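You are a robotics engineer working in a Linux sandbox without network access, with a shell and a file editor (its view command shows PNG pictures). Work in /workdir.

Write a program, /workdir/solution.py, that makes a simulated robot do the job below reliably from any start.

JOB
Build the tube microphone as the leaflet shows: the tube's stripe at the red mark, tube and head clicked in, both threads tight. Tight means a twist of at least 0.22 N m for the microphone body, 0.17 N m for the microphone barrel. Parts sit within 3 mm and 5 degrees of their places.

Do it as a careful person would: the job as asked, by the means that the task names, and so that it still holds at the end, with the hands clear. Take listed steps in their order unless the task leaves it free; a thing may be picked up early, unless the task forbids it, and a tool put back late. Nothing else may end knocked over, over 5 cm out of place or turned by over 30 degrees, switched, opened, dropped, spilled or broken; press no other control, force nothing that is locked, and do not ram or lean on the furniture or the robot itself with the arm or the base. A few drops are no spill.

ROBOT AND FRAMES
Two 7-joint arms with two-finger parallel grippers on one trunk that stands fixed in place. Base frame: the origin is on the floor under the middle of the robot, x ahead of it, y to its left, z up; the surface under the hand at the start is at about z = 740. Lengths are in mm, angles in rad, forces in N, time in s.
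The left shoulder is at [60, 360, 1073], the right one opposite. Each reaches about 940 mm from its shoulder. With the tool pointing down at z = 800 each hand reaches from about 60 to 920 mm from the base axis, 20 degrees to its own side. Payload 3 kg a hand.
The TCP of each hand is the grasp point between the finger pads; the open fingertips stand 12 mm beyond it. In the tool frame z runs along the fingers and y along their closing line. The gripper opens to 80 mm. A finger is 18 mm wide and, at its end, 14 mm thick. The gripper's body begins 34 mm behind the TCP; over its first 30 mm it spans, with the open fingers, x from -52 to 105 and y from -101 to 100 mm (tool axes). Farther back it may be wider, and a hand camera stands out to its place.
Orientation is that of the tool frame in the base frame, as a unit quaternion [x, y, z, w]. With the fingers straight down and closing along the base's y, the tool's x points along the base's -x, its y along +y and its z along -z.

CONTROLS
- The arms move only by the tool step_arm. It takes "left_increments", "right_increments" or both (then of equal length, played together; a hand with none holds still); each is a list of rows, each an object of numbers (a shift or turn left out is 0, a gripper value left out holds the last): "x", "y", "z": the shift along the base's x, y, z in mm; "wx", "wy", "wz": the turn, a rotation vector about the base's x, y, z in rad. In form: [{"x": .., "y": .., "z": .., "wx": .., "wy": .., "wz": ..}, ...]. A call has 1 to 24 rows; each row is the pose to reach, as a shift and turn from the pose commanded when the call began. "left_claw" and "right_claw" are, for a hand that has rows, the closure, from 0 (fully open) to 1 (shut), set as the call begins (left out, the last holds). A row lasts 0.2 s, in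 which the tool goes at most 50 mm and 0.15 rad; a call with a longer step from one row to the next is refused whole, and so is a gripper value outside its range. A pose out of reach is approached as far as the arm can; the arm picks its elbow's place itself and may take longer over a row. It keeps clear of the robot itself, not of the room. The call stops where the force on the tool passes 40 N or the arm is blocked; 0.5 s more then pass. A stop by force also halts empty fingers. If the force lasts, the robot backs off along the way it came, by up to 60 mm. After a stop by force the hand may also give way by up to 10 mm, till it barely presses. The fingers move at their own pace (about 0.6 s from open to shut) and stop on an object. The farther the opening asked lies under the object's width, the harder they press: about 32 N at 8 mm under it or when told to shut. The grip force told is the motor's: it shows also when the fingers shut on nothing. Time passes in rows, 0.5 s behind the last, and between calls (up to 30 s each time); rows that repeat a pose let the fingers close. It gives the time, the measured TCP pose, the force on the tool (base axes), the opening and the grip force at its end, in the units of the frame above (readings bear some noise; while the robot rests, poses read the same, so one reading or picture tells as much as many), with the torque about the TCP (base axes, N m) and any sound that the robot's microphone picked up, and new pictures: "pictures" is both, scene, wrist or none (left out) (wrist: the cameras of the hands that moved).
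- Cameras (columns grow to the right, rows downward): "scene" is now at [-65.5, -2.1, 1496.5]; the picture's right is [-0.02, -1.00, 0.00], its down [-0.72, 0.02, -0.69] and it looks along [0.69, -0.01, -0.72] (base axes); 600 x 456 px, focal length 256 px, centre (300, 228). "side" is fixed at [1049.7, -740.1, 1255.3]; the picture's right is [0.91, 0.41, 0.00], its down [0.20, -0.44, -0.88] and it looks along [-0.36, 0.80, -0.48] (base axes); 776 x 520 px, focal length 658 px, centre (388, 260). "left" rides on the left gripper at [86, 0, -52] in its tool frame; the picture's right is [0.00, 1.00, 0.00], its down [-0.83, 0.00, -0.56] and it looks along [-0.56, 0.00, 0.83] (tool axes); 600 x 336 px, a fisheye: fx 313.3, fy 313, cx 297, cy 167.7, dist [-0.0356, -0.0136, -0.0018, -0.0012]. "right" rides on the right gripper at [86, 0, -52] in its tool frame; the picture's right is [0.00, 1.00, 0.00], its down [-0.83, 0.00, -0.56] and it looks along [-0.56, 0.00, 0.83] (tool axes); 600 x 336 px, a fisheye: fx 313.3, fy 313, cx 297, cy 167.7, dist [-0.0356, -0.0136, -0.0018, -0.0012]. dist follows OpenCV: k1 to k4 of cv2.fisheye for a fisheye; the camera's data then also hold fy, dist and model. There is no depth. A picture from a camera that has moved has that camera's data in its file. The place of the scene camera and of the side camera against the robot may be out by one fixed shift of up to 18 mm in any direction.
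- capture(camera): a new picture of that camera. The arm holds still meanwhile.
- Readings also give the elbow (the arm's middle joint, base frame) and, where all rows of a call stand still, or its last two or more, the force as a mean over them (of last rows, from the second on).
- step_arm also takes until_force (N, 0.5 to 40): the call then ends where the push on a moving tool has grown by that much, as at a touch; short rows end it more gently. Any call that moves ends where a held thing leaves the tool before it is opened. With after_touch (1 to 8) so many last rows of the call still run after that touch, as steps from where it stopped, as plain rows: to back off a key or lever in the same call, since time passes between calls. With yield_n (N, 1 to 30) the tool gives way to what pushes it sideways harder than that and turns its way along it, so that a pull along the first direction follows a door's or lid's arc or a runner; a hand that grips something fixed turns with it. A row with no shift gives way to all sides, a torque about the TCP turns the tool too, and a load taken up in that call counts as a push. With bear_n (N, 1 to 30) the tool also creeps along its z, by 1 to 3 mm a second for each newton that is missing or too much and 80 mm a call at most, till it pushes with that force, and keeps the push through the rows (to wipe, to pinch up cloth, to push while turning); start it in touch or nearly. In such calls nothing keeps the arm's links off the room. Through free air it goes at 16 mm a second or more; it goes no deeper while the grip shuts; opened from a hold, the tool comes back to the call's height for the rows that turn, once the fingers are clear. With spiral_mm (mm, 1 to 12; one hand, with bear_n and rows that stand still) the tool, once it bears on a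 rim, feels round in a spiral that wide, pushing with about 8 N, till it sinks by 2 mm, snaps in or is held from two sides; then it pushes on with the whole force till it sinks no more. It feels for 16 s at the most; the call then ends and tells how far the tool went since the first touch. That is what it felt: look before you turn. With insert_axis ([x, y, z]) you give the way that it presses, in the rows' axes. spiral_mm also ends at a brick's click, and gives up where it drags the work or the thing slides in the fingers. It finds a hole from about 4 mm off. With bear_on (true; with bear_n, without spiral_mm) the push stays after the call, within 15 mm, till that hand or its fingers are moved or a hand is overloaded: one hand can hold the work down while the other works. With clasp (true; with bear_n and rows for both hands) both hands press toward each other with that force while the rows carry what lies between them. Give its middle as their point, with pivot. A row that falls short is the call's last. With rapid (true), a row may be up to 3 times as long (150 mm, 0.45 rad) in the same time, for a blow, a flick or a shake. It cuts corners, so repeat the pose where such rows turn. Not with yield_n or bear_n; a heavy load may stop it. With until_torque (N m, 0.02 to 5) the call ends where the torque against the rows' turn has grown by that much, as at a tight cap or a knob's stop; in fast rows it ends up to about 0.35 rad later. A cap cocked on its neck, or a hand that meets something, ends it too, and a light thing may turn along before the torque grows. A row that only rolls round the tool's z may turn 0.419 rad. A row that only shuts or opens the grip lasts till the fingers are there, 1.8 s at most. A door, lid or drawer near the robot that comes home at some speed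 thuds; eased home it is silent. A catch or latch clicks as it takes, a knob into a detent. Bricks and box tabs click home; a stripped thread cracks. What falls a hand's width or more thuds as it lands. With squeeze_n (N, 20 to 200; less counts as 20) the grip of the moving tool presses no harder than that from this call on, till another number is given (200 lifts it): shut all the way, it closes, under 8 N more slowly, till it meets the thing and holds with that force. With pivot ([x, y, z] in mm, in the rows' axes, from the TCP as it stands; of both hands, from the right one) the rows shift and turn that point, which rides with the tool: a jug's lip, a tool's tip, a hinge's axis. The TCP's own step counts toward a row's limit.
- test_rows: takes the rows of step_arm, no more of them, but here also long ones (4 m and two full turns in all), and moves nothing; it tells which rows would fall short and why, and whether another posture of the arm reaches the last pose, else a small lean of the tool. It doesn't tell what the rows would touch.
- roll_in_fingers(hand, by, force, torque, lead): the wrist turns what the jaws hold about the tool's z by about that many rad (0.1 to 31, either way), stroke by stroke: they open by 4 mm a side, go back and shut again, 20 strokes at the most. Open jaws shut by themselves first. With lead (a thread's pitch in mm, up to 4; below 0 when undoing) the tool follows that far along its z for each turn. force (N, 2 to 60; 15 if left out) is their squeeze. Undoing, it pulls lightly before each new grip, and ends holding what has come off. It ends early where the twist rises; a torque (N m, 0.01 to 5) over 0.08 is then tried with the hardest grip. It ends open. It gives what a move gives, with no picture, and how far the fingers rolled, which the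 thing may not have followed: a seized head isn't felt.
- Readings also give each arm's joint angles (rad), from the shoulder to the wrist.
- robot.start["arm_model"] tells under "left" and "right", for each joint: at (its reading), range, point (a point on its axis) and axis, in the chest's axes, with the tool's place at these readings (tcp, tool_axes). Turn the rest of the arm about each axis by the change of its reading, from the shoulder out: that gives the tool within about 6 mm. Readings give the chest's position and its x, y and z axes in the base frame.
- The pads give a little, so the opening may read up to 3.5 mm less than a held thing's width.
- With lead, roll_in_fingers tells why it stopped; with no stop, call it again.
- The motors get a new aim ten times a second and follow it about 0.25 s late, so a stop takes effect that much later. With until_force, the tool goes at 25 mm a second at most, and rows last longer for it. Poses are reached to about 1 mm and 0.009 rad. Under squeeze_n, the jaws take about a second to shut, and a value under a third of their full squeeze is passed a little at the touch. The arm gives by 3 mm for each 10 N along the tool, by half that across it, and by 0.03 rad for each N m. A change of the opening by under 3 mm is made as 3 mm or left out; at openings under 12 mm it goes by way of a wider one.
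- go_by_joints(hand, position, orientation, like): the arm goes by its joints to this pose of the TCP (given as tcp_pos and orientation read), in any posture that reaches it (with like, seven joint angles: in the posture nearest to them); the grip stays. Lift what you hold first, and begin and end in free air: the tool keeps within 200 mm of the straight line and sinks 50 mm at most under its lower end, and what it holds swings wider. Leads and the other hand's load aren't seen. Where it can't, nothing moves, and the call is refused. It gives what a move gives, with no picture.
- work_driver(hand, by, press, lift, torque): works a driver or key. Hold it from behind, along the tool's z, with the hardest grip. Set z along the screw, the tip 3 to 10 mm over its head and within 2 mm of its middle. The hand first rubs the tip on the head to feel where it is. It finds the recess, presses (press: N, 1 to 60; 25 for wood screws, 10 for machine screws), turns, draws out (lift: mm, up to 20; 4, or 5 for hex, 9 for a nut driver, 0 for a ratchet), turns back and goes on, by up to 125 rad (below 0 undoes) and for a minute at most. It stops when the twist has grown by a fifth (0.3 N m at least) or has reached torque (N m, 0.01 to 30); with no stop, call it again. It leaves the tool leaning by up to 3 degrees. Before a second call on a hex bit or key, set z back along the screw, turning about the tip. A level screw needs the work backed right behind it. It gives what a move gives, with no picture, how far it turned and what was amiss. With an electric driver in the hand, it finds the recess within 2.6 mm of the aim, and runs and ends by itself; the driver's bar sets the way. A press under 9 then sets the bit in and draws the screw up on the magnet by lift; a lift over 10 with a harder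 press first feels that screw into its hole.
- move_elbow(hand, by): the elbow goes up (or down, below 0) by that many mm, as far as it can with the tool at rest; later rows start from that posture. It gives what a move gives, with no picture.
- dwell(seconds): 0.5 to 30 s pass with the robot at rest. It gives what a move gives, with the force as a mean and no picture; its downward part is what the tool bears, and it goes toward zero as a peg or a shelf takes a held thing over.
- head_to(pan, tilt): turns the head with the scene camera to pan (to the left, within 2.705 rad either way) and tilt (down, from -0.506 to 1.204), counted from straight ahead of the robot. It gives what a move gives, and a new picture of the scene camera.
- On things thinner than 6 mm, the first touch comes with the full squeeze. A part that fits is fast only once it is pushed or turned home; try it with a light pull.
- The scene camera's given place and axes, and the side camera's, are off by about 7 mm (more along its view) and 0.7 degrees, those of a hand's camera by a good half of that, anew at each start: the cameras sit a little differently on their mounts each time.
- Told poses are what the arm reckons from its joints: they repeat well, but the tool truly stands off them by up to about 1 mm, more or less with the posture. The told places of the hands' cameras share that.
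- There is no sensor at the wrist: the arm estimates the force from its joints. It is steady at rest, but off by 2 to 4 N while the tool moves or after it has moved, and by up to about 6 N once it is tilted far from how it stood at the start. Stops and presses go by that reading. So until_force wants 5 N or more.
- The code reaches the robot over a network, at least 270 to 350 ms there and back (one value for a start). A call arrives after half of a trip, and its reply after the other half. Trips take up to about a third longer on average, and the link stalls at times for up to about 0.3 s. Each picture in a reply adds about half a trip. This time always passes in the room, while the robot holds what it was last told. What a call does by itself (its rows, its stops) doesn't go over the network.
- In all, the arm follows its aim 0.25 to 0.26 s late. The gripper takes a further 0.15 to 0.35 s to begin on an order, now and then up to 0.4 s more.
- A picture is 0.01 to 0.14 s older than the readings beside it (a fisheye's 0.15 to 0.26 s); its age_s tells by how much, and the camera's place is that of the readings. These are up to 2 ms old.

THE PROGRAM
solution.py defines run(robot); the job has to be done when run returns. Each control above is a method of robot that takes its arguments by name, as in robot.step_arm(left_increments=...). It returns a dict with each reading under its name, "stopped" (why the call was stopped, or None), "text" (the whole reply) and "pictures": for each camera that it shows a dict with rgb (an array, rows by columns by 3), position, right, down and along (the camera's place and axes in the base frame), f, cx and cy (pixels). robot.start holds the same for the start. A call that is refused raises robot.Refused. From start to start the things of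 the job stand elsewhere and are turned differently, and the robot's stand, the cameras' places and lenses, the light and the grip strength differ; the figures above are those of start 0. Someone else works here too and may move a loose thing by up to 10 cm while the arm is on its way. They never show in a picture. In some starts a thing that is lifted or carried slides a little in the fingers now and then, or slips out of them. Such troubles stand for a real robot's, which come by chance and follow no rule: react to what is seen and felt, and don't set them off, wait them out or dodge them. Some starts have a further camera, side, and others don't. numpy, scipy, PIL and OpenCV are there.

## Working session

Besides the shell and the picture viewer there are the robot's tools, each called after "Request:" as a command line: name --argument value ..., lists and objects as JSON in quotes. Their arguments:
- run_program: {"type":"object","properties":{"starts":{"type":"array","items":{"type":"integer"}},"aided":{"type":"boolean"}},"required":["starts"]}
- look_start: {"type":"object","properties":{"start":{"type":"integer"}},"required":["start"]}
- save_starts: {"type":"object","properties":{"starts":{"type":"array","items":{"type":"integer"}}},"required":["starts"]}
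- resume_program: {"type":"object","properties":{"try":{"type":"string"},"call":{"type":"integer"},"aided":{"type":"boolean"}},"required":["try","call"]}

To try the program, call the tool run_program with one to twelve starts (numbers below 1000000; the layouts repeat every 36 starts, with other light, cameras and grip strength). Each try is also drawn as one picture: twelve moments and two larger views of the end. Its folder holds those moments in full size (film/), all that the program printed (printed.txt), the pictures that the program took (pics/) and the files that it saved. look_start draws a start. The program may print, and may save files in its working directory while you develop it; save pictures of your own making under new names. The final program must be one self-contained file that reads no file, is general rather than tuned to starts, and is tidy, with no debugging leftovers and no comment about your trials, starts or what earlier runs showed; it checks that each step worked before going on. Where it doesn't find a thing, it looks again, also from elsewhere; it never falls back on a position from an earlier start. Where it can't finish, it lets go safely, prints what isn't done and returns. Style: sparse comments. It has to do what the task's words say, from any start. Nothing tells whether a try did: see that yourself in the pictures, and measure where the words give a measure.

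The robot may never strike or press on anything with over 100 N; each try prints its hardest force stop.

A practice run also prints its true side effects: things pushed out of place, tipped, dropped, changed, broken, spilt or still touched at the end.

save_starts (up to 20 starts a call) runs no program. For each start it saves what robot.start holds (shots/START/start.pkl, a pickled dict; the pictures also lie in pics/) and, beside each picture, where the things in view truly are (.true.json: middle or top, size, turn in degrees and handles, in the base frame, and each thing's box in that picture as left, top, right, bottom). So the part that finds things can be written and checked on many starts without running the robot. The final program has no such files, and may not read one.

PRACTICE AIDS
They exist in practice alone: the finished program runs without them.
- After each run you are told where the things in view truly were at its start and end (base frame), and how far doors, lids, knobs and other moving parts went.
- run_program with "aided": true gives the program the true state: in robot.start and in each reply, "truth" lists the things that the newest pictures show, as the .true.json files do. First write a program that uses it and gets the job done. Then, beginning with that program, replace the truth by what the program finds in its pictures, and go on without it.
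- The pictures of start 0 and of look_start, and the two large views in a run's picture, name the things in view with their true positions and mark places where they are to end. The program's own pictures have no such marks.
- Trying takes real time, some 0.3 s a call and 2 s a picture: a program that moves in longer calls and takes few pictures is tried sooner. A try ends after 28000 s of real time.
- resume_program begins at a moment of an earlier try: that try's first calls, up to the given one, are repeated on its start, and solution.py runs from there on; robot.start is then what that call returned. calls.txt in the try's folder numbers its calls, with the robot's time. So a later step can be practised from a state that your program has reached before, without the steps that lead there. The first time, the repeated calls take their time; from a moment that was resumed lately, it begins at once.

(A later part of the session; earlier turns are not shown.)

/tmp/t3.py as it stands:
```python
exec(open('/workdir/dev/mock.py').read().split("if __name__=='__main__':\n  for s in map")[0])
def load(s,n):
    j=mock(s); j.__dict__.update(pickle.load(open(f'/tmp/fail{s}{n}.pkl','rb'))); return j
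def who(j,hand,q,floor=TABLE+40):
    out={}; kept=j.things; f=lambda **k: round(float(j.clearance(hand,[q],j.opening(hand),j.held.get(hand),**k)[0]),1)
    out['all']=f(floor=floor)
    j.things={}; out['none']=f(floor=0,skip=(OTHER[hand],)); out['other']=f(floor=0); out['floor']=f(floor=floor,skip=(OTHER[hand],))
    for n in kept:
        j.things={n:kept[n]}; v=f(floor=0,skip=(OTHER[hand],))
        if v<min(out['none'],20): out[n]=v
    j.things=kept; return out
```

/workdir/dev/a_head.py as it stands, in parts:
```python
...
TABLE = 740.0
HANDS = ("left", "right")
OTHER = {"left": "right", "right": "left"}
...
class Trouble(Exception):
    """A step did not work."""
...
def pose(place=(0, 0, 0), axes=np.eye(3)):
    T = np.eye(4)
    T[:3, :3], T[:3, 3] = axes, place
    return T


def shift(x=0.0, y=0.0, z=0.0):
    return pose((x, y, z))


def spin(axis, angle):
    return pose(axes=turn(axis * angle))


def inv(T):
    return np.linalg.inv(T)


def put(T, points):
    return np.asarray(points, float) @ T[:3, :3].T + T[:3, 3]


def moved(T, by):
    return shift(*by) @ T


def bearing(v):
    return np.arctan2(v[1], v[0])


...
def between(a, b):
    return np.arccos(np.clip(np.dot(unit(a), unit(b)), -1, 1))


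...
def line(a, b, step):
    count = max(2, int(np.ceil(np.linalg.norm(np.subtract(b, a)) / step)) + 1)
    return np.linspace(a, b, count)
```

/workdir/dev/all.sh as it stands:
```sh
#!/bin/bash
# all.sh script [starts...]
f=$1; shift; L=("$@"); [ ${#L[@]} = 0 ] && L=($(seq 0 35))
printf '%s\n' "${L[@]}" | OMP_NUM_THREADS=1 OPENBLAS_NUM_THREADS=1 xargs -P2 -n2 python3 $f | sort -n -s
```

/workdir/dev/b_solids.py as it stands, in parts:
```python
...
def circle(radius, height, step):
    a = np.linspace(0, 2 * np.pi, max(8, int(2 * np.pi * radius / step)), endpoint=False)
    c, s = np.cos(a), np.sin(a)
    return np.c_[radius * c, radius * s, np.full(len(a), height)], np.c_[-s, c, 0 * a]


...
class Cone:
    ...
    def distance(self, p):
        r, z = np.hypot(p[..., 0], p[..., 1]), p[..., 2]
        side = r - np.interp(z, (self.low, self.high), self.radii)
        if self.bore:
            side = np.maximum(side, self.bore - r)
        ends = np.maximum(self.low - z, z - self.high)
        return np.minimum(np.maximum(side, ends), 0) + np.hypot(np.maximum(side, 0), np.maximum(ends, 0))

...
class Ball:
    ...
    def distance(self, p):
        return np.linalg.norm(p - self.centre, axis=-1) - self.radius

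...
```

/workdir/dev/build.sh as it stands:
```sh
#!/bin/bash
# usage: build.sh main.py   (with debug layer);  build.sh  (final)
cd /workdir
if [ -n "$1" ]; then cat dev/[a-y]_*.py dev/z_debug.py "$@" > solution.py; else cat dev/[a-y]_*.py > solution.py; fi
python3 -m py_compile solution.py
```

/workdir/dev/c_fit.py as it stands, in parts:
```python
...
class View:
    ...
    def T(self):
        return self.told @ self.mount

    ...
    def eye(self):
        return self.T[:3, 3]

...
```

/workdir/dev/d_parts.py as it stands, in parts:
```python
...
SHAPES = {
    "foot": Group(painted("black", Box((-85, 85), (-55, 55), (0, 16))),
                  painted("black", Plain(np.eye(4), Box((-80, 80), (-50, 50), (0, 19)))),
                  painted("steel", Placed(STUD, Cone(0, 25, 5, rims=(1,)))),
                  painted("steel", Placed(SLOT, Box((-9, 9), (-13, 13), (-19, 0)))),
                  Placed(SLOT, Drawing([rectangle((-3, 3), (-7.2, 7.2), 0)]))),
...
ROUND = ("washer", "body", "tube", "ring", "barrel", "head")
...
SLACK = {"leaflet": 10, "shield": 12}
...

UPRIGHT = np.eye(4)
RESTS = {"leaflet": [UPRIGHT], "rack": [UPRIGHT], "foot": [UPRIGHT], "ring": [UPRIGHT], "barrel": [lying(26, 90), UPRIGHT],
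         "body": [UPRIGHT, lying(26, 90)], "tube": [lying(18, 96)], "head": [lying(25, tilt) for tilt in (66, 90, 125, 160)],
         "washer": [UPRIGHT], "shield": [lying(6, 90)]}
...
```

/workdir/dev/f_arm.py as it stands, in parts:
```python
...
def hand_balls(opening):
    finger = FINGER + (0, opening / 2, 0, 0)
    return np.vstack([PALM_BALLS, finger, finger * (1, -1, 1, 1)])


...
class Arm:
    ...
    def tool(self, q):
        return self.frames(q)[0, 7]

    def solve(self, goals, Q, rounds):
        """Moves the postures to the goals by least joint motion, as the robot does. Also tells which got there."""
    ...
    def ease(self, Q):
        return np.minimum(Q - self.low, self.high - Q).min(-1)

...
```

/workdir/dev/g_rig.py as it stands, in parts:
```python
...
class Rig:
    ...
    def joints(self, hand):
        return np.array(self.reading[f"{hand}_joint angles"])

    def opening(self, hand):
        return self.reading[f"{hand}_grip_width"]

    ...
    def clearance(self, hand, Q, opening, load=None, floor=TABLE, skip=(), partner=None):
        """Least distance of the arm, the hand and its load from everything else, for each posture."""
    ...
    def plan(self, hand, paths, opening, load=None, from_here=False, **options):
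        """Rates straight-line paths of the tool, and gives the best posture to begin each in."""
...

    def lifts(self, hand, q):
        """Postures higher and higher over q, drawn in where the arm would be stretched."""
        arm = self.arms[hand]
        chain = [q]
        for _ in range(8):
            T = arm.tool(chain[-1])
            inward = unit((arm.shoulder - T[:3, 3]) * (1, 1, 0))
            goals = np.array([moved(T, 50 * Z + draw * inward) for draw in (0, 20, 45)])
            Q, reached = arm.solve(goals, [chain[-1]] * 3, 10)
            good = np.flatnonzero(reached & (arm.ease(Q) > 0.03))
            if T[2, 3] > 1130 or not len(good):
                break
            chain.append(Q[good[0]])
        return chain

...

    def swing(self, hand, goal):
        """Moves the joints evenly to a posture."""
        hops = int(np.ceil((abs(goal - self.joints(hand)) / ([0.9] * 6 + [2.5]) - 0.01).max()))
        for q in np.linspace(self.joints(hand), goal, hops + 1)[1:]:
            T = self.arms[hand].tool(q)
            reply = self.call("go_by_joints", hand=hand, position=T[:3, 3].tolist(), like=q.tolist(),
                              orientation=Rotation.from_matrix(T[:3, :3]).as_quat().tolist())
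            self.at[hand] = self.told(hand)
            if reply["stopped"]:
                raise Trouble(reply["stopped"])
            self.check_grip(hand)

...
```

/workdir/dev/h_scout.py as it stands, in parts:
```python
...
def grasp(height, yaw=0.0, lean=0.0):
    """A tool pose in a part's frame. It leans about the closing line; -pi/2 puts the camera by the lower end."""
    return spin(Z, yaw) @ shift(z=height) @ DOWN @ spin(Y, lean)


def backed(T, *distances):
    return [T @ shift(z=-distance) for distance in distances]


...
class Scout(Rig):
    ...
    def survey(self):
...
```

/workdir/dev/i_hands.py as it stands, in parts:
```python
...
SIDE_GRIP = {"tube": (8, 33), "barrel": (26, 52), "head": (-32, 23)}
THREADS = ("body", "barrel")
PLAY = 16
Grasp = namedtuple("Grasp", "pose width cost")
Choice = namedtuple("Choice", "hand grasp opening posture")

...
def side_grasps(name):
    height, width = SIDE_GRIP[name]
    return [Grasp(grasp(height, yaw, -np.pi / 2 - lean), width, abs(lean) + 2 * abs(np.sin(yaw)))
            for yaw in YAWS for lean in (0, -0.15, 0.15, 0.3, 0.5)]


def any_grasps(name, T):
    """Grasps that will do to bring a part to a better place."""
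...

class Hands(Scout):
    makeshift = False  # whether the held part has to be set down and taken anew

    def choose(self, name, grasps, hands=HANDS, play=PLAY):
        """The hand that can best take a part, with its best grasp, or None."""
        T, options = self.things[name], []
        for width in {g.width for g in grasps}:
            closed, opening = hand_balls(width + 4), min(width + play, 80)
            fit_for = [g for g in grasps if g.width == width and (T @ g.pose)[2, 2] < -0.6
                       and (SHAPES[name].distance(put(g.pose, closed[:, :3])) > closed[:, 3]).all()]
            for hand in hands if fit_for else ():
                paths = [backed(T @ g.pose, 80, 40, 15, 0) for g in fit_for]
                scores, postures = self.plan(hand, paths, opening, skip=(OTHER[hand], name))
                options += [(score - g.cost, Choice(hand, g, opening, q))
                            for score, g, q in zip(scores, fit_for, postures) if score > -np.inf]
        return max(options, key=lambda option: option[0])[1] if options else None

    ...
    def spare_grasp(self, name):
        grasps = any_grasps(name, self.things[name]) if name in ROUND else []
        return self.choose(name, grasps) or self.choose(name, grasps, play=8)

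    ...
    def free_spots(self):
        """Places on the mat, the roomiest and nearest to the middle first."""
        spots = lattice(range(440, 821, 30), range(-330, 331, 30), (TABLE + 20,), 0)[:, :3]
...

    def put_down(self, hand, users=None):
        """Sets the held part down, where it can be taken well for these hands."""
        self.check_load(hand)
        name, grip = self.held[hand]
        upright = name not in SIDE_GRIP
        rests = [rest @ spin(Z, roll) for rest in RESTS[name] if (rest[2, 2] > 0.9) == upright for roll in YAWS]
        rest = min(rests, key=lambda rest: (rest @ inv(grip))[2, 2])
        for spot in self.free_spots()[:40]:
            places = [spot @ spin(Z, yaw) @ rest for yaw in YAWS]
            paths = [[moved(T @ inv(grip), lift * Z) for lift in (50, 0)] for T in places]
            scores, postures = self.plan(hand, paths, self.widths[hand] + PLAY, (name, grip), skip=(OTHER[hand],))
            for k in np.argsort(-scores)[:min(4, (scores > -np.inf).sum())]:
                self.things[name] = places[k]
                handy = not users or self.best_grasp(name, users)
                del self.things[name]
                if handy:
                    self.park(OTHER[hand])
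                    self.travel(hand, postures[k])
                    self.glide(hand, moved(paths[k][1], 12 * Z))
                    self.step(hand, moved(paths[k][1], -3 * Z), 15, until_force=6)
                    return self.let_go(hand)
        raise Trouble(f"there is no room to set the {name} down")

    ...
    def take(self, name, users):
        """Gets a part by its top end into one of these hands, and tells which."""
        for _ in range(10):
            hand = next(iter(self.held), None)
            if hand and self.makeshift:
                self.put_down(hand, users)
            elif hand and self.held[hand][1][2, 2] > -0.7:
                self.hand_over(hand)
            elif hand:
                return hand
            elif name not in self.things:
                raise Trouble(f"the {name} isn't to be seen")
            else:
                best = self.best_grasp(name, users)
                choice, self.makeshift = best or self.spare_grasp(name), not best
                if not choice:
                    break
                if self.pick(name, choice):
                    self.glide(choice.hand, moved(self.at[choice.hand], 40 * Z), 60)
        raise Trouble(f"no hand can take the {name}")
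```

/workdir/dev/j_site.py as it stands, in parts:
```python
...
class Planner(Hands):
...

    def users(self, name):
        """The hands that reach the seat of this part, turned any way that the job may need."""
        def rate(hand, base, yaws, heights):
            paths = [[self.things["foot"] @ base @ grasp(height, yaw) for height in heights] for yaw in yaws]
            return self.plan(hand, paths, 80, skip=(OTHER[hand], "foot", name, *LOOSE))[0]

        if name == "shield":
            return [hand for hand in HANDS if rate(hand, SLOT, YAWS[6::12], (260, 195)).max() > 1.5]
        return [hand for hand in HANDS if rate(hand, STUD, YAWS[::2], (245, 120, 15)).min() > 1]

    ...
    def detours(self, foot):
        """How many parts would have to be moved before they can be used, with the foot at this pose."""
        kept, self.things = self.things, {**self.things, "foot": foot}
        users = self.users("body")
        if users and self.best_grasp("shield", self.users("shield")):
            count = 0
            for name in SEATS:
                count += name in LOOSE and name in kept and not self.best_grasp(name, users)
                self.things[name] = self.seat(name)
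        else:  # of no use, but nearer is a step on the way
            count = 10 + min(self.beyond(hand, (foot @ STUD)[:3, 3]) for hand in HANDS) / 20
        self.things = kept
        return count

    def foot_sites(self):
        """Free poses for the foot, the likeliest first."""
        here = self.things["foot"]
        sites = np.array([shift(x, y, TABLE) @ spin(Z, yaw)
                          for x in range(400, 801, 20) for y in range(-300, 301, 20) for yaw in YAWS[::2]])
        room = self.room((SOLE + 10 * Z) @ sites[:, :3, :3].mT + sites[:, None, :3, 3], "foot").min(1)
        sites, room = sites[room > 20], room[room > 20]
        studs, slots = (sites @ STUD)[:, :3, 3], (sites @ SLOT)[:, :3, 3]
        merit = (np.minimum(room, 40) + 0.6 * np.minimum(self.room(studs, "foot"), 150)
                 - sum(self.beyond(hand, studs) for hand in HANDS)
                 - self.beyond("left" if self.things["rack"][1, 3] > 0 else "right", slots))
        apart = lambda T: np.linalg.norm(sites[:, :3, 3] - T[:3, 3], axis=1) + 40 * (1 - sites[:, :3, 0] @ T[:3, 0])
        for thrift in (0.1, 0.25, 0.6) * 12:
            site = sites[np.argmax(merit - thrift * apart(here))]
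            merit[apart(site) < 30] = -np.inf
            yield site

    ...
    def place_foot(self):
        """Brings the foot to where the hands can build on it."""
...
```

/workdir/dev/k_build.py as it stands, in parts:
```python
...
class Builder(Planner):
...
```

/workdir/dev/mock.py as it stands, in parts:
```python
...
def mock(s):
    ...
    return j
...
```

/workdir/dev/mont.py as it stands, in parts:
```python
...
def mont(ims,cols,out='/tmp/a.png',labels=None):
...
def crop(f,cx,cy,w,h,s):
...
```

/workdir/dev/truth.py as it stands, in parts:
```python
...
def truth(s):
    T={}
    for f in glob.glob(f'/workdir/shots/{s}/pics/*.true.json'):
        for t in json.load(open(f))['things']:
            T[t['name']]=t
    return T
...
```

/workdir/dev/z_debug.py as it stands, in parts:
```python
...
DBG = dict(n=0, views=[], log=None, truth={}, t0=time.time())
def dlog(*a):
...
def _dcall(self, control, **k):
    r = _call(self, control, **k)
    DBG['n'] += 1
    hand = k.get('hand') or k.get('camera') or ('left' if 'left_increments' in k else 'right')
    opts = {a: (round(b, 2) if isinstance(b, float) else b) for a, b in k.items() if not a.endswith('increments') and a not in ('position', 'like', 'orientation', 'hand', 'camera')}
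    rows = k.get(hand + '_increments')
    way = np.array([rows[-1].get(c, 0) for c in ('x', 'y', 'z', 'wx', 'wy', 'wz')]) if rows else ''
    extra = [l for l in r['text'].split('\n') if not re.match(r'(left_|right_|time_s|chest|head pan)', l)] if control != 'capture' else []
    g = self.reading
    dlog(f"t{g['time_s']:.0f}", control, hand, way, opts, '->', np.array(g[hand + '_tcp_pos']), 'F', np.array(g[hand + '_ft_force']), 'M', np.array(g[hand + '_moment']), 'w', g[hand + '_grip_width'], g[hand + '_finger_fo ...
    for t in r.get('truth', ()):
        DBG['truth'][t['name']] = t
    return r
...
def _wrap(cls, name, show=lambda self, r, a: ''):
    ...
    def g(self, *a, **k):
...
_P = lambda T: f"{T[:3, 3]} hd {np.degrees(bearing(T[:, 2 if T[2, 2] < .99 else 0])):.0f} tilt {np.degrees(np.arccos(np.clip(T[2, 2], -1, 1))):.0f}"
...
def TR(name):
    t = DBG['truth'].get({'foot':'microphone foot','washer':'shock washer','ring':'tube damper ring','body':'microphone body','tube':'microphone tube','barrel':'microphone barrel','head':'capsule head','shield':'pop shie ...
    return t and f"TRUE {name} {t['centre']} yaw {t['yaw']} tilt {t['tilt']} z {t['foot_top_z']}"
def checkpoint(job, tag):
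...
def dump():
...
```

View /tmp/a.png

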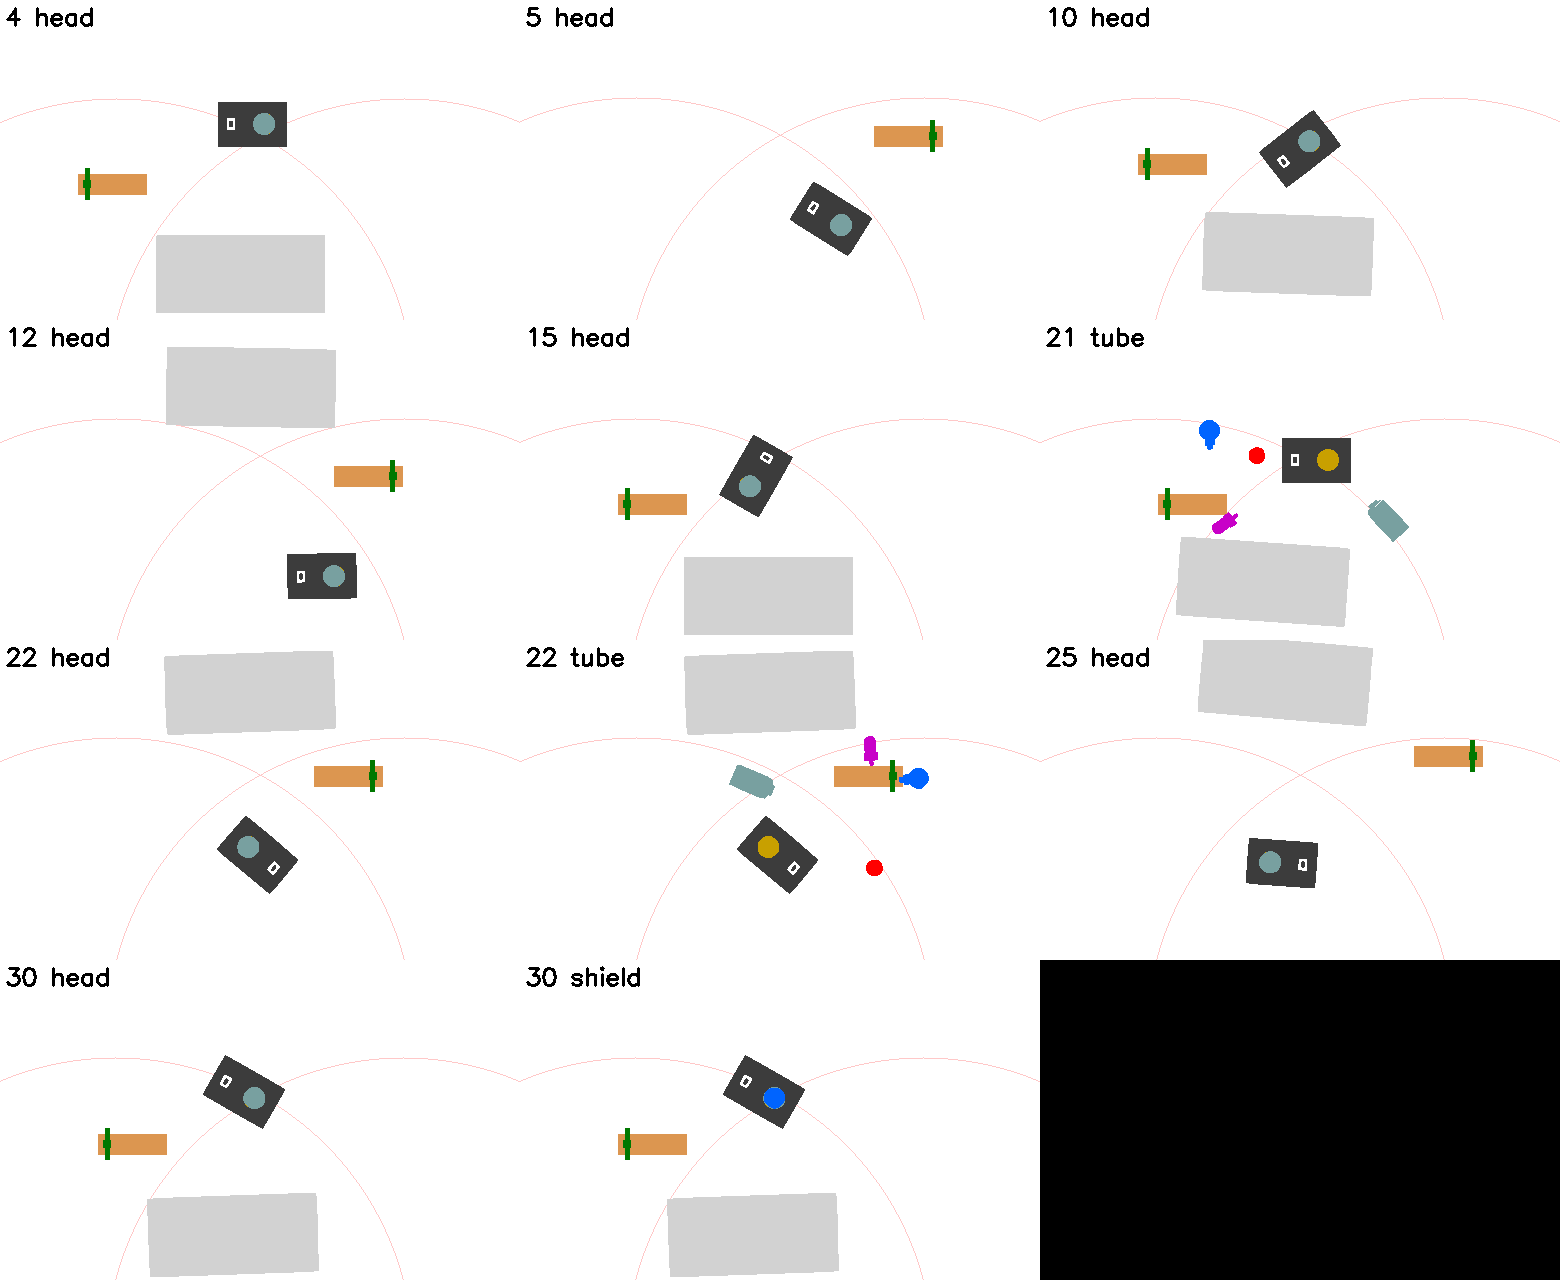

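```bash
cd /workdir/dev; cat > /tmp/t4.py <<'E'
exec(open('/tmp/t3.py').read())
for s in range(36):
    t=truth(s); print(s,[(t[NAMES[n]]['tilt'],t[NAMES[n]]['centre'][2]) if NAMES[n] in t else None for n in('head','tube','barrel','body','washer','ring')])
for s in(5,15,22,25,30):
    j=load(s,'head'); (h,(n,g)),=j.held.items(); print(s,h,'axis in tool',g[:3,2])
E
python3 /tmp/t4.py
```

```text
0 [(67, 760.0), (96, 756.0), (90, 766.0), (0, 764.0), (0, 747.0), (0, 746.0)]
1 [(90, 765.0), (96, 756.0), (90, 766.0), (0, 764.0), (0, 747.0), (0, 746.0)]
2 [(90, 765.0), (96, 756.0), (90, 766.0), (0, 764.0), (0, 747.0), (0, 746.0)]
3 [(90, 765.0), (96, 756.0), (90, 766.0), (0, 764.0), (0, 747.0), (0, 746.0)]
4 [(90, 765.0), (96, 756.0), (90, 766.0), (0, 764.0), (0, 747.0), (0, 746.0)]
5 [(90, 765.0), (96, 756.0), (90, 766.0), (0, 764.0), (0, 747.0), (0, 746.0)]
6 [(90, 765.0), (96, 756.0), (90, 766.0), (0, 764.0), (0, 747.0), (0, 746.0)]
7 [(126, 769.0), (96, 756.0), (90, 766.0), (0, 764.0), (0, 747.0), (0, 746.0)]
8 [(90, 765.0), (96, 756.0), (90, 766.0), (0, 764.0), (0, 747.0), (0, 746.0)]
9 [(90, 765.0), (96, 756.0), (90, 766.0), (0, 764.0), (0, 747.0), (0, 746.0)]
10 [(90, 765.0), (96, 756.0), (90, 766.0), (0, 764.0), (0, 747.0), (0, 746.0)]
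11 [(90, 765.0), (96, 756.0), (90, 766.0), (0, 764.0), (0, 747.0), (0, 746.0)]
12 [(90, 765.0), (96, 756.0), (90, 766.0), (0, 764.0), (0, 747.0), (0, 746.0)]
13 [(90, 765.0), (96, 756.0), (90, 766.0), (0, 764.0), (0, 747.0), (0, 746.0)]
14 [(127, 770.0), (96, 756.0), (90, 766.0), (0, 764.0), (0, 747.0), (0, 746.0)]
15 [(90, 765.0), (96, 756.0), (90, 766.0), (0, 764.0), (0, 747.0), (0, 746.0)]
16 [(90, 765.0), (96, 756.0), (90, 766.0), (0, 764.0), (0, 747.0), (0, 746.0)]
17 [(90, 765.0), (96, 756.0), (90, 766.0), (0, 764.0), (0, 747.0), (0, 746.0)]
18 [(90, 765.0), (96, 756.0), (90, 766.0), (0, 764.0), (0, 747.0), (0, 746.0)]
19 [(90, 765.0), (96, 756.0), (90, 766.0), (0, 764.0), (0, 747.0), (0, 746.0)]
20 [(90, 765.0), (96, 756.0), (90, 766.0), (0, 764.0), (0, 747.0), (0, 746.0)]
21 [(90, 765.0), (96, 756.0), (90, 766.0), (0, 764.0), (0, 747.0), (0, 746.0)]
22 [(91, 765.0), (96, 756.0), (90, 766.0), (0, 764.0), (0, 747.0), (0, 746.0)]
23 [(90, 765.0), (96, 756.0), (90, 766.0), (0, 764.0), (0, 747.0), (0, 746.0)]
24 [(90, 765.0), (96, 756.0), (90, 766.0), (0, 764.0), (0, 747.0), (0, 746.0)]
25 [(67, 760.0), (96, 756.0), (90, 766.0), (0, 764.0), (0, 747.0), (0, 746.0)]
26 [(90, 765.0), (96, 756.0), (90, 766.0), (0, 764.0), (0, 747.0), (0, 746.0)]
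27 [(90, 765.0), (96, 756.0), (90, 766.0), (0, 764.0), (0, 747.0), (0, 746.0)]
28 [(90, 765.0), (96, 756.0), (90, 766.0), (0, 764.0), (0, 747.0), (0, 746.0)]
29 [(90, 765.0), (96, 756.0), (90, 766.0), (0, 764.0), (0, 747.0), (0, 746.0)]
30 [(90, 765.0), (102, 758.0), (90, 766.0), (0, 764.0), (0, 747.0), (0, 746.0)]
31 [(90, 765.0), (96, 756.0), (90, 766.0), (0, 764.0), (0, 747.0), (0, 746.0)]
32 [(90, 765.0), (96, 756.0), (90, 766.0), (0, 764.0), (0, 747.0), (0, 746.0)]
33 [(90, 765.0), (96, 756.0), (90, 766.0), (0, 764.0), (0, 747.0), (0, 746.0)]
34 [(127, 770.0), (96, 756.0), (90, 766.0), (0, 764.0), (0, 747.0), (0, 746.0)]
35 [(90, 765.0), (96, 756.0), (90, 766.0), (0, 764.0), (0, 747.0), (0, 746.0)]
5 right axis in tool [ 0.97 -0.   -0.25]
15 left axis in tool [ 0.65 -0.67 -0.36]
22 right axis in tool [ 0.97 -0.09 -0.23]
25 right axis in tool [ 0.8  -0.   -0.61]
30 left axis in tool [-0.92  0.31 -0.24]
```

```bash
cd /workdir/dev; python3 - <<'E'
s=open('d_parts.py').read()
s=s.replace('(66, 90, 125, 160)','(90, 66, 125, 160)').replace('UPRIGHT = np.eye(4)\n','UPRIGHT = np.eye(4)\n# The ways a thing can rest on the table, the usual one first.\n')
open('d_parts.py','w').write(s)
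s=open('i_hands.py').read()
s=s.replace('''    return [Grasp(grasp(height, yaw, -np.pi / 2 - lean), width, abs(lean) + 2 * abs(np.sin(yaw)))
            for yaw in YAWS for lean in (0, -0.15, 0.15, 0.3, 0.5)]''','''    return [Grasp(grasp(height, yaw, -np.pi / 2 - lean) @ shift(z=-back), width, abs(lean) + 2 * abs(np.sin(yaw)) + back / 10)
            for yaw in YAWS for lean in (0, -0.15, 0.15, 0.3, 0.5) for back in (0, 5)]''')
s=s.replace('''        grasps = any_grasps(name, self.things[name]) if name in ROUND else []
''','''        slant = lambda g: abs(np.arccos(-g.pose[2, 2]) - np.arccos(RESTS[name][0][2, 2]))  # when it is set down again
        grasps = [g._replace(cost=g.cost + slant(g))
                  for g in (any_grasps(name, self.things[name]) if name in ROUND else ()) if slant(g) < 0.85]
''')
s=s.replace('''        upright = name not in SIDE_GRIP
        rests = [rest @ spin(Z, roll) for rest in RESTS[name] if (rest[2, 2] > 0.9) == upright for roll in YAWS]
        rest = min(rests, key=lambda rest: (rest @ inv(grip))[2, 2])
''','''        rest = min((RESTS[name][0] @ spin(Z, roll) for roll in YAWS), key=lambda rest: (rest @ inv(grip))[2, 2])
''')
s=s.replace('''                paths = [backed(T @ g.pose, 80, 40, 15, 0) for g in fit_for]''','''                paths = [[*backed(T @ g.pose, 80, 40, 15, 0), moved(T @ g.pose, 25 * Z)] for g in fit_for]''')
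s=s.replace('''moved(self.at[choice.hand], 40 * Z), 60)''','''moved(self.at[choice.hand], 25 * Z), 60)''')
open('i_hands.py','w').write(s)
s=open('g_rig.py').read()
a=s.index('    def lifts('); b=s.index('    def swing(')
s=s[:a]+'''    def lifts(self, hand, q, room):
        """Postures higher and higher over q, that keep off things and off the end of the arm's reach."""
        arm, chain = self.arms[hand], [q]
        ways = np.vstack([(0, 0, 50), circle(20, 45, 15)[0], circle(45, 35, 35)[0]])
        while len(chain) < 10 and arm.tool(chain[-1])[2, 3] < 1130:
            Q, reached = arm.solve(np.array([moved(arm.tool(chain[-1]), way) for way in ways]), [chain[-1]] * len(ways), 10)
            least = np.min([room(Q + share * (chain[-1] - Q)) for share in (0, 0.25, 0.5, 0.75)], axis=0)
            good = reached & (arm.ease(Q) > 0.03) & (least > min(room(chain[-1])[0] - 2, 3))
            if not good.any():
                break
            chain.append(Q[np.argmax(np.where(good, np.minimum(room(Q), 22) + 0.2 * ways[:, 2], -np.inf))])
        return chain

    def route(self, hand, goal):
        """Postures that lead to the goal clear of everything, as low as may be."""
        arm = self.arms[hand]
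        room = lambda Q: self.clearance(hand, Q, self.opening(hand), self.held.get(hand), TABLE + 30)
        free = lambda a, b: room(line(a, b, 0.03)).min() > min(room([a, b]).min() - 2, 15)
        ups, downs = (self.lifts(hand, end, room) for end in (self.joints(hand), goal))
        pairs = sorted(np.ndindex(len(ups), len(downs)), key=lambda pair: sum(pair) + max(pair))
        stops = next((ups[:i + 1] + downs[j::-1] for i, j in pairs
                      if room([ups[i], downs[j]]).min() > 8 and free(ups[i], downs[j])), None)
        random = np.random.default_rng(0)
        for _ in range(200 if stops is None else 0):
            via = np.clip((ups[-1] + downs[-1]) / 2 + random.normal(0, 0.5, 7), arm.low + 0.1, arm.high - 0.1)
            if room(via)[0] > 20 and free(ups[-1], via) and free(via, downs[-1]):
                stops = [*ups, via, *downs[::-1]]
                break
        if stops is None:
            raise Trouble(f"there is no clear way for the {hand} arm")
        for k in range(len(stops) - 2, 0, -1):
            if between(*np.diff([arm.tool(q)[:3, 3] for q in stops[k - 1:k + 2]], axis=0) + 1e-6) < 0.1 and free(*stops[k - 1:k + 2:2]):
                del stops[k]
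        return stops[1:]

'''+s[b:]
open('g_rig.py','w').write(s)
E
cat > /tmp/t4.py <<'E'
exec(open('/tmp/t3.py').read())
for s in(21,22):
    j=load(s,'tube'); T=j.things['tube']; print(s,T[:3,3],truth(s)[NAMES['tube']],j.things['rack'][:3,3])
    G=[g for g in any_grasps('tube',T) if (T@g.pose)[2,2]<-0.6]; res=[]
    for g in G:
        b=hand_balls(min(g.width+8,80)); r={}
        for n,P in j.things.items():
            if n!='tube': r[n]=min((SHAPES[n].distance(put(inv(P)@W,b[:,:3]))-b[:,3]).min() for W in backed(T@g.pose,80,40,15,0))-SLACK.get(n,0)
        r['floor']=(put(T@g.pose,b[:,:3])[:,2]-b[:,3]-739).min()
        res.append((min(r.values()),g,r))
    res.sort(key=lambda x:-x[0])
    for m,g,r in res[:6]: print(round(m,1),g.width,g.pose[2,3].round(),(T@g.pose)[:3,2],{k:round(v,1) for k,v in r.items() if v<12},[j.plan(h,[backed(T@g.pose,80,40,15,0)],g.width+8,skip=(OTHER[h],*j.things))[0][0].round(1) for h in HANDS])
E
python3 /tmp/t4.py; python3 - <<'E'
import sys,glob,cv2,json,os; sys.path.insert(0,'/workdir/dev'); from mont import *
ims=[]
for s in(21,22):
    for f in sorted(glob.glob(f'/workdir/shots/{s}/pics/*.true.json')):
        for t in json.load(open(f))['things']:
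            if t['name']=='microphone tube':
                b=t['box']; ims.append(crop(f.replace('.true.json','.png'),(b[0]+b[2])/2,(b[1]+b[3])/2,130,130,3)); print(f)
mont(ims,4)
E
```

```text
21 [554.56 169.09 758.3 ] {'name': 'microphone tube', 'centre': [542.0, 187.0, 756.0], 'size': [33.0, 33.0, 72.0], 'yaw': 150.0, 'tilt': 96, 'foot_top_z': [732.0, 779.0], 'box': [180, -27, 250, 9]} [590. 270. 740.]
-5.3 27 27.0 [-0.29 -0.02 -0.96] {'leaflet': np.float64(-3.4), 'rack': np.float64(-5.3), 'floor': np.float64(-0.5)} [np.float64(-inf), np.float64(-inf)]
-5.3 27 27.0 [-0.29 -0.02 -0.96] {'leaflet': np.float64(-3.4), 'rack': np.float64(-5.3), 'floor': np.float64(-0.5)} [np.float64(-inf), np.float64(-inf)]
-5.8 27 27.0 [-0.41  0.19 -0.89] {'leaflet': np.float64(4.2), 'rack': np.float64(-5.8), 'floor': np.float64(-1.5)} [np.float64(-inf), np.float64(-inf)]
-5.8 27 27.0 [-0.41  0.19 -0.89] {'leaflet': np.float64(4.2), 'rack': np.float64(-5.8), 'floor': np.float64(-1.5)} [np.float64(-inf), np.float64(-inf)]
-6.4 27 39.0 [-0.41  0.19 -0.89] {'leaflet': np.float64(-2.9), 'rack': np.float64(-6.4), 'floor': np.float64(-2.8)} [np.float64(-inf), np.float64(-inf)]
-6.4 27 39.0 [-0.41  0.19 -0.89] {'leaflet': np.float64(-2.9), 'rack': np.float64(-6.4), 'floor': np.float64(-2.8)} [np.float64(-inf), np.float64(-inf)]
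22 [ 751.2  -227.91  758.3 ] {'name': 'microphone tube', 'centre': [773.0, -226.0, 756.0], 'size': [33.0, 33.0, 72.0], 'yaw': -16.0, 'tilt': 96, 'foot_top_z': [732.0, 779.0], 'box': [65, 215, 92, 236]} [ 710. -220.  740.]
7.8 33 9.0 [-0.35 -0.03 -0.94] {'rack': np.float64(10.7), 'floor': np.float64(7.8)} [np.float64(-inf), np.float64(-inf)]
6.8 27 28.0 [-0.1  -0.01 -0.99] {'shield': np.float64(7.0), 'floor': np.float64(6.8)} [np.float64(-inf), np.float64(1.5)]
5.7 27 29.0 [-0.35 -0.03 -0.94] {'leaflet': np.float64(8.0), 'floor': np.float64(5.7)} [np.float64(-inf), np.float64(-inf)]
5.5 27 40.0 [-0.1  -0.01 -0.99] {'leaflet': np.float64(9.7), 'floor': np.float64(5.5)} [np.float64(-inf), np.float64(1.5)]
5.1 33 9.0 [-0.57 -0.05 -0.82] {'leaflet': np.float64(5.1), 'rack': np.float64(10.1), 'floor': np.float64(7.1)} [np.float64(-inf), np.float64(-inf)]
3.0 27 41.0 [-0.35 -0.03 -0.94] {'leaflet': np.float64(3.0), 'floor': np.float64(4.4)} [np.float64(-inf), np.float64(-inf)]
/workdir/shots/21/pics/000_left.true.json
/workdir/shots/21/pics/000_right.true.jsonTraceback (most recent call last):
  File "<stdin>", line 7, in <module>
KeyError: 'box'
```

View /tmp/a.png

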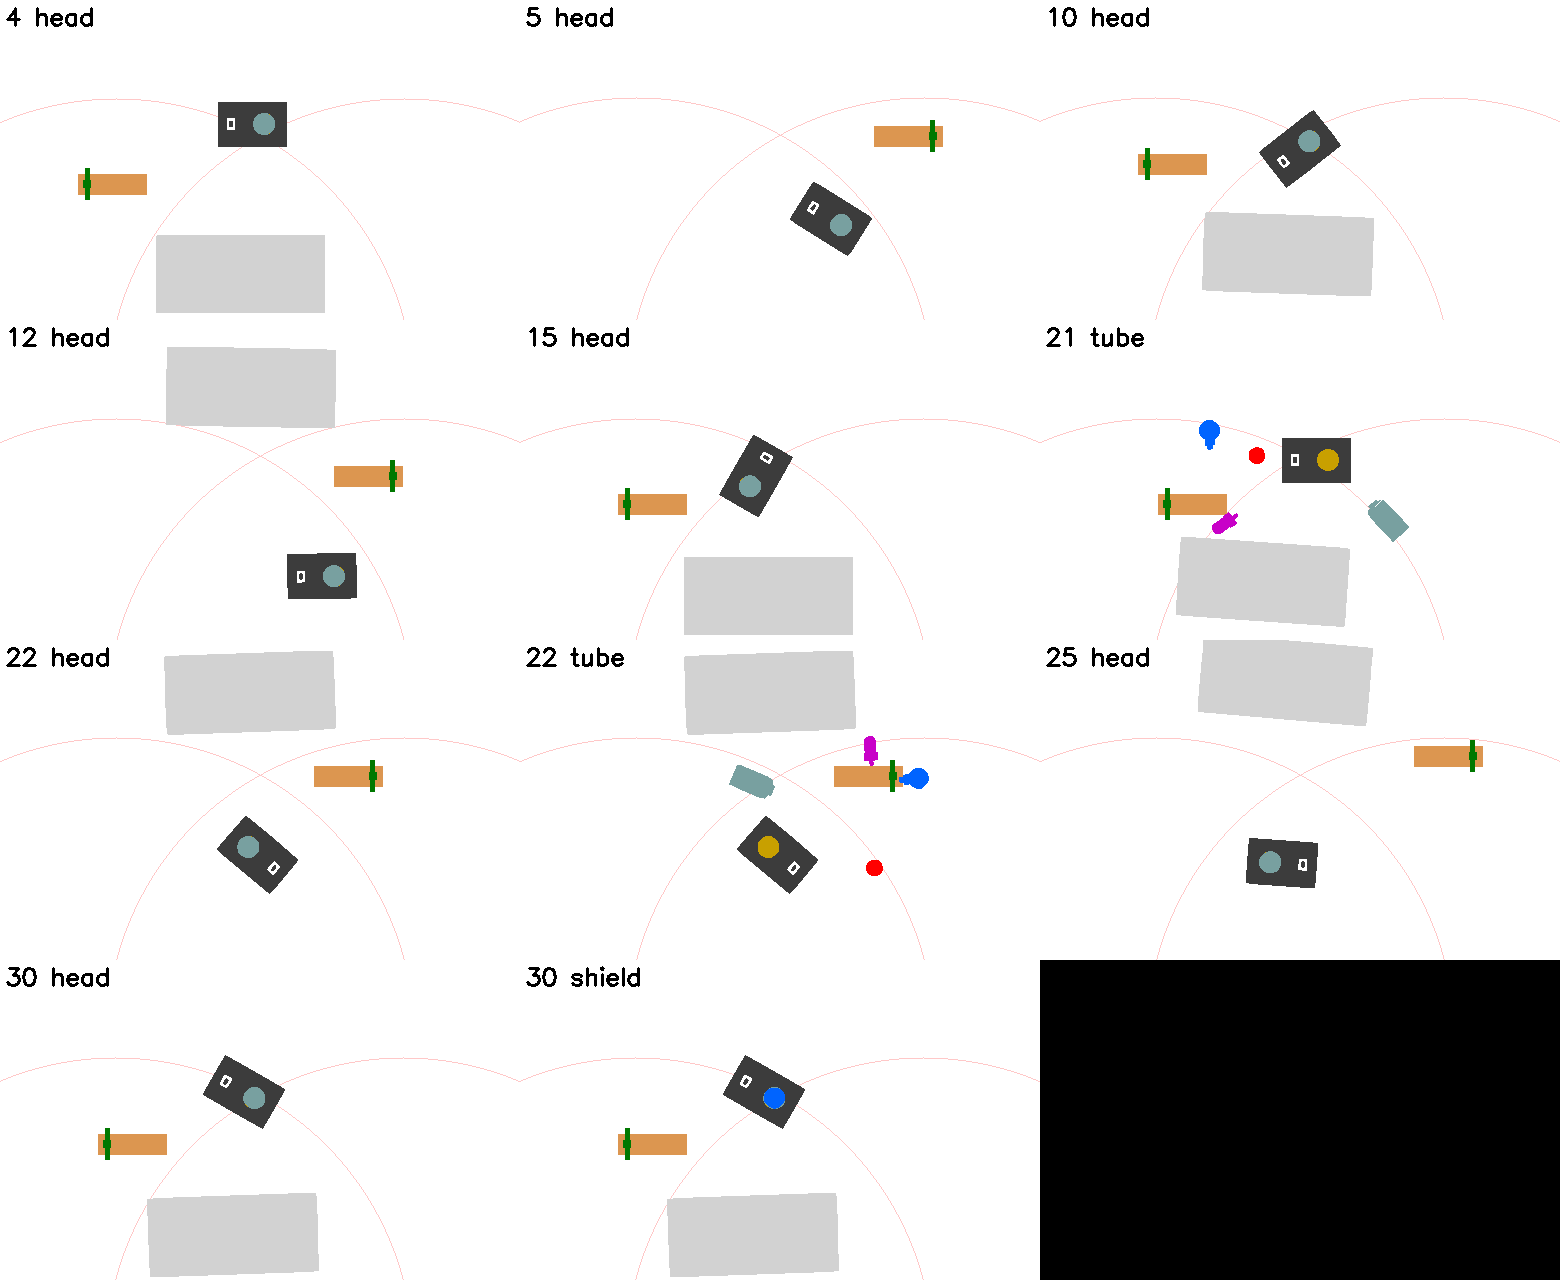

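```bash
cd /workdir/dev; rm -f /tmp/top*.png; timeout 575 ./all.sh mock.py
```

```text
 0 17 280 foot | fetch head
 1 14 266 foot
 2 11 241 
 3 34 265 foot | foot
 4 20 277 foot
 5 12 255 fetch head
 6 12 230 
 7 11 229 
 8 11 232 
 9 14 259 foot
10 11 246 
11 11 237 
12 15 271 fetch head
13 12 225 
14 11 237 
15 31 325 foot | fetch washer | fetch tube | fetch head
16 28 338 foot | fetch washer | fetch ring | fetch head
17 12 251 
18 16 252 foot
19 16 273 foot | fetch barrel
20 27 272 foot
21 14 204 foot | !!tube: no hand can take the tube
22 12 207 !!tube: no hand can take the tube | fetch head
23 11 252 
24 23 279 foot | foot
25 10 207 fetch head | !!head: there is no room to set the head down
26 24 277 foot | fetch barrel
27 13 239 
28 12 234 
29 14 254 foot
30 18 308 foot | fetch tube | fetch head
31 16 259 foot
32 20 329 foot | fetch body | fetch tube | fetch head
33 12 236 
34 13 248 fetch tube
35 26 344 foot | foot | foot | foot | fetch body/workdir/dev/i_hands.py:72: RuntimeWarning: invalid value encountered in arccos
  slant = lambda g: abs(np.arccos(-g.pose[2, 2]) - np.arccos(RESTS[name][0][2, 2]))  # when it is set down again
/workdir/dev/i_hands.py:72: RuntimeWarning: invalid value encountered in arccos
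  slant = lambda g: abs(np.arccos(-g.pose[2, 2]) - np.arccos(RESTS[name][0][2, 2]))  # when it is set down again
/workdir/dev/i_hands.py:72: RuntimeWarning: invalid value encountered in arccos
  slant = lambda g: abs(np.arccos(-g.pose[2, 2]) - np.arccos(RESTS[name][0][2, 2]))  # when it is set down again
/workdir/dev/i_hands.py:72: RuntimeWarning: invalid value encountered in arccos
  slant = lambda g: abs(np.arccos(-g.pose[2, 2]) - np.arccos(RESTS[name][0][2, 2]))  # when it is set down again
```

```bash
cd /workdir/dev; sed -i 's/slant = lambda g: abs(np.arccos(-g.pose\[2, 2\]) - np.arccos(RESTS\[name\]\[0\]\[2, 2\]))/slant = lambda g: abs(between(-g.pose[:3, 2], Z) - between(RESTS[name][0][:3, 2], Z))/' i_hands.py
cat > /tmp/t4.py <<'E'
exec(open('/tmp/t3.py').read())
_f=Planner.foot_move
def fm(self):
    m=_f(self); F=self.things['foot']
    print('now',F[:2,3],round(np.degrees(bearing(F[:,0]))),self.detours(F),self.users('body'),m and (m[0][:2,3],round(np.degrees(bearing(m[0][:,0]))),self.detours(m[0])))
    return m
Planner.foot_move=fm
j=mock(35); j.survey(); j.place_foot()
j=load(25,'head'); (h,(n,g)),=j.held.items(); print(h,g[:3,2],g[:3,3], j.widths)
rest = min((RESTS[n][0] @ spin(Z, roll) for roll in YAWS), key=lambda rest: (rest @ inv(g))[2, 2]); print(rest@inv(g))
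sp=j.free_spots(); print(len(sp),sp[0][:3,3])
W=sp[0]@rest@inv(g); print(put(W,hand_balls(66)[:,:3])[:,2].min())
E
python3 /tmp/t4.py
```

```text
now [ 771. -119.] 102 10.384546935837482 ['right'] (array([ 600., -120.]), 90, 0)
now [ 600. -120.] 90 1 ['right'] (array([ 600., -120.]), 90, 0)
now [ 600. -120.] 90 1 ['right'] (array([ 600., -120.]), 90, 0)
now [ 600. -120.] 90 1 ['right'] (array([ 600., -120.]), 90, 0)
right [-0.68  0.46 -0.58] [-0.  0. -0.] {'left': 50.5, 'right': 48.5}
[[-0.68  0.46 -0.58 -0.  ]
 [ 0.61  0.79 -0.09  0.  ]
 [ 0.41 -0.41 -0.81 25.  ]
 [ 0.    0.    0.    1.  ]]
216 [680.   0. 740.]
737.0435381361261
```

```bash
cd /workdir/dev; python3 - <<'E'
s=open('i_hands.py').read()
a=s.index('        slant = lambda g'); b=s.index('        return self.choose(name, grasps) or')
s=s[:a]+'''        grasps = [g._replace(cost=g.cost + 1 + (rest @ g.pose)[2, 2])
                  for g in (any_grasps(name, self.things[name]) if name in ROUND else ())
                  for rest in [laid_down(name, g.pose, g.width)] if rest is not None]
'''+s[b:]
s=s.replace('''

class Hands(Scout):''','''

def laid_down(name, G, width):
    """How a part held at G can rest on the table with the hand most upright and off the table, or None."""
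    rests, balls = RESTS[name][0] @ ROLLS, hand_balls(min(width + PLAY, 80))
    tools = rests @ G
    free = (tools[:, 2, :3] @ balls[:, :3].T + tools[:, 2, 3:] - balls[:, 3]).min(1) > 0
    return rests[free][tools[free, 2, 2].argmin()] if free.any() else None


class Hands(Scout):''')
s=s.replace('''        rest = min((RESTS[name][0] @ spin(Z, roll) for roll in YAWS), key=lambda rest: (rest @ inv(grip))[2, 2])
        for spot in self.free_spots()[:40]:
''','''        rest = laid_down(name, inv(grip) @ shift(z=-2), self.widths[hand])
        for spot in self.free_spots()[:40] if rest is not None else ():
''')
s=s.replace('''            places = [spot @ spin(Z, yaw) @ rest for yaw in YAWS]
''','''            places = spot @ ROLLS @ rest
''')
s=s.replace('''            scores, postures = self.plan(hand, paths, self.widths[hand] + PLAY, (name, grip), skip=(OTHER[hand],))
            for k in np.argsort(-scores)[:min(4''','''            scores, postures = self.plan(hand, paths, self.widths[hand] + PLAY, (name, grip), floor=TABLE - 2, skip=(OTHER[hand],))
            for k in np.argsort(-scores)[:min(4''')
s=s.replace('PLAY = 16\n','PLAY = 16\nROLLS = np.array([spin(Z, yaw) for yaw in YAWS])\n')
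open('i_hands.py','w').write(s)
s=open('j_site.py').read()
s=s.replace('''    def users(self, name):''','''    def users(self, name, least=0.5):''').replace('.max() > 1.5]','.max() > least + 0.5]').replace('.min() > 1]','.min() > least]')
s=s.replace('''self.users("body")''','''self.users("body", 1)''').replace('''self.users("shield")''','''self.users("shield", 1)''')
s=s.replace('''        for thrift in (0.1, 0.25, 0.6) * 12:
            site = sites[np.argmax(merit - thrift * apart(here))]
            merit[apart(site) < 30] = -np.inf
''','''        site = here
        for thrift in (0.1, 0.25, 0.6) * 12:
            merit[apart(site) < 30] = -np.inf
            site = sites[np.argmax(merit - thrift * apart(here))]
''')
open('j_site.py','w').write(s)
E
rm -f /tmp/top*.png; SEED=1 timeout 575 ./all.sh mock.py 0 5 12 15 16 19 25 26 30 32 34 35
```

```text
 0 17 281 foot | fetch head
 5 12 253 fetch head
12 15 279 fetch head
15 31 334 foot | fetch washer | fetch tube | fetch head
16 27 338 foot | fetch washer | fetch ring | fetch head
19 16 276 foot | fetch barrel
25 12 258 fetch head
26 25 282 foot | fetch barrel
30 18 309 foot | fetch tube | fetch head
32 20 335 foot | fetch body | fetch tube | fetch head
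34 13 248 fetch tube
35 18 286 foot | foot
```

```bash
cd /workdir/dev; python3 - <<'E'
s=open('z_debug.py').read()
s+='''
_wrap(Builder, 'height', lambda s, r, a: f'{s.held[a[0]][0]} {r:.1f}')
_wrap(Builder, 'stands_at', lambda s, r, a: f'{r:.1f} {TR(a[0])}')
_wrap(Planner, 'foot_move', lambda s, r, a: r and f'{_P(s.things["foot"])} -> {_P(r[0])} {r[1].hand} {r[1].grasp.cost:.2f}')
_wrap(Hands, 'put_down'); _wrap(Hands, 'hand_over')
_tw = Builder.twist
def _twist(self, hand):
    DBG['quiet'] = True; r = _tw(self, hand); DBG['quiet'] = False; DBG.setdefault('tw', []).append(r); return r
Builder.twist = _twist
_wrap(Builder, 'tighten', lambda s, r, a: f"{r} {DBG.pop('tw')}")
_persist = Builder.persist
def _dpersist(self, name, action):
    checkpoint(self, name); _persist(self, name, action); dlog('DONE', name)
Builder.persist = _dpersist
_print = print
def print(*a, **k):
    if 'file' not in k: dlog('PRINT', *a); _print(f"[{DBG['n']}]", *a)
    else: _print(*a, **k)
'''
s=s.replace('''    dlog(f"t{g['time_s']:.0f}", control''','''    if not DBG.get('quiet') or r['stopped']: dlog(f"t{g['time_s']:.0f}", control''')
open('z_debug.py','w').write(s)
E
cat > main.py <<'E'
_run = run
def run(robot):
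    try: _run(robot)
    finally: dump()
E
./build.sh dev/main.py; df -h /workdir | tail -1
```

```text
/dev/vda        252G  2.2G   79G   3% /
```

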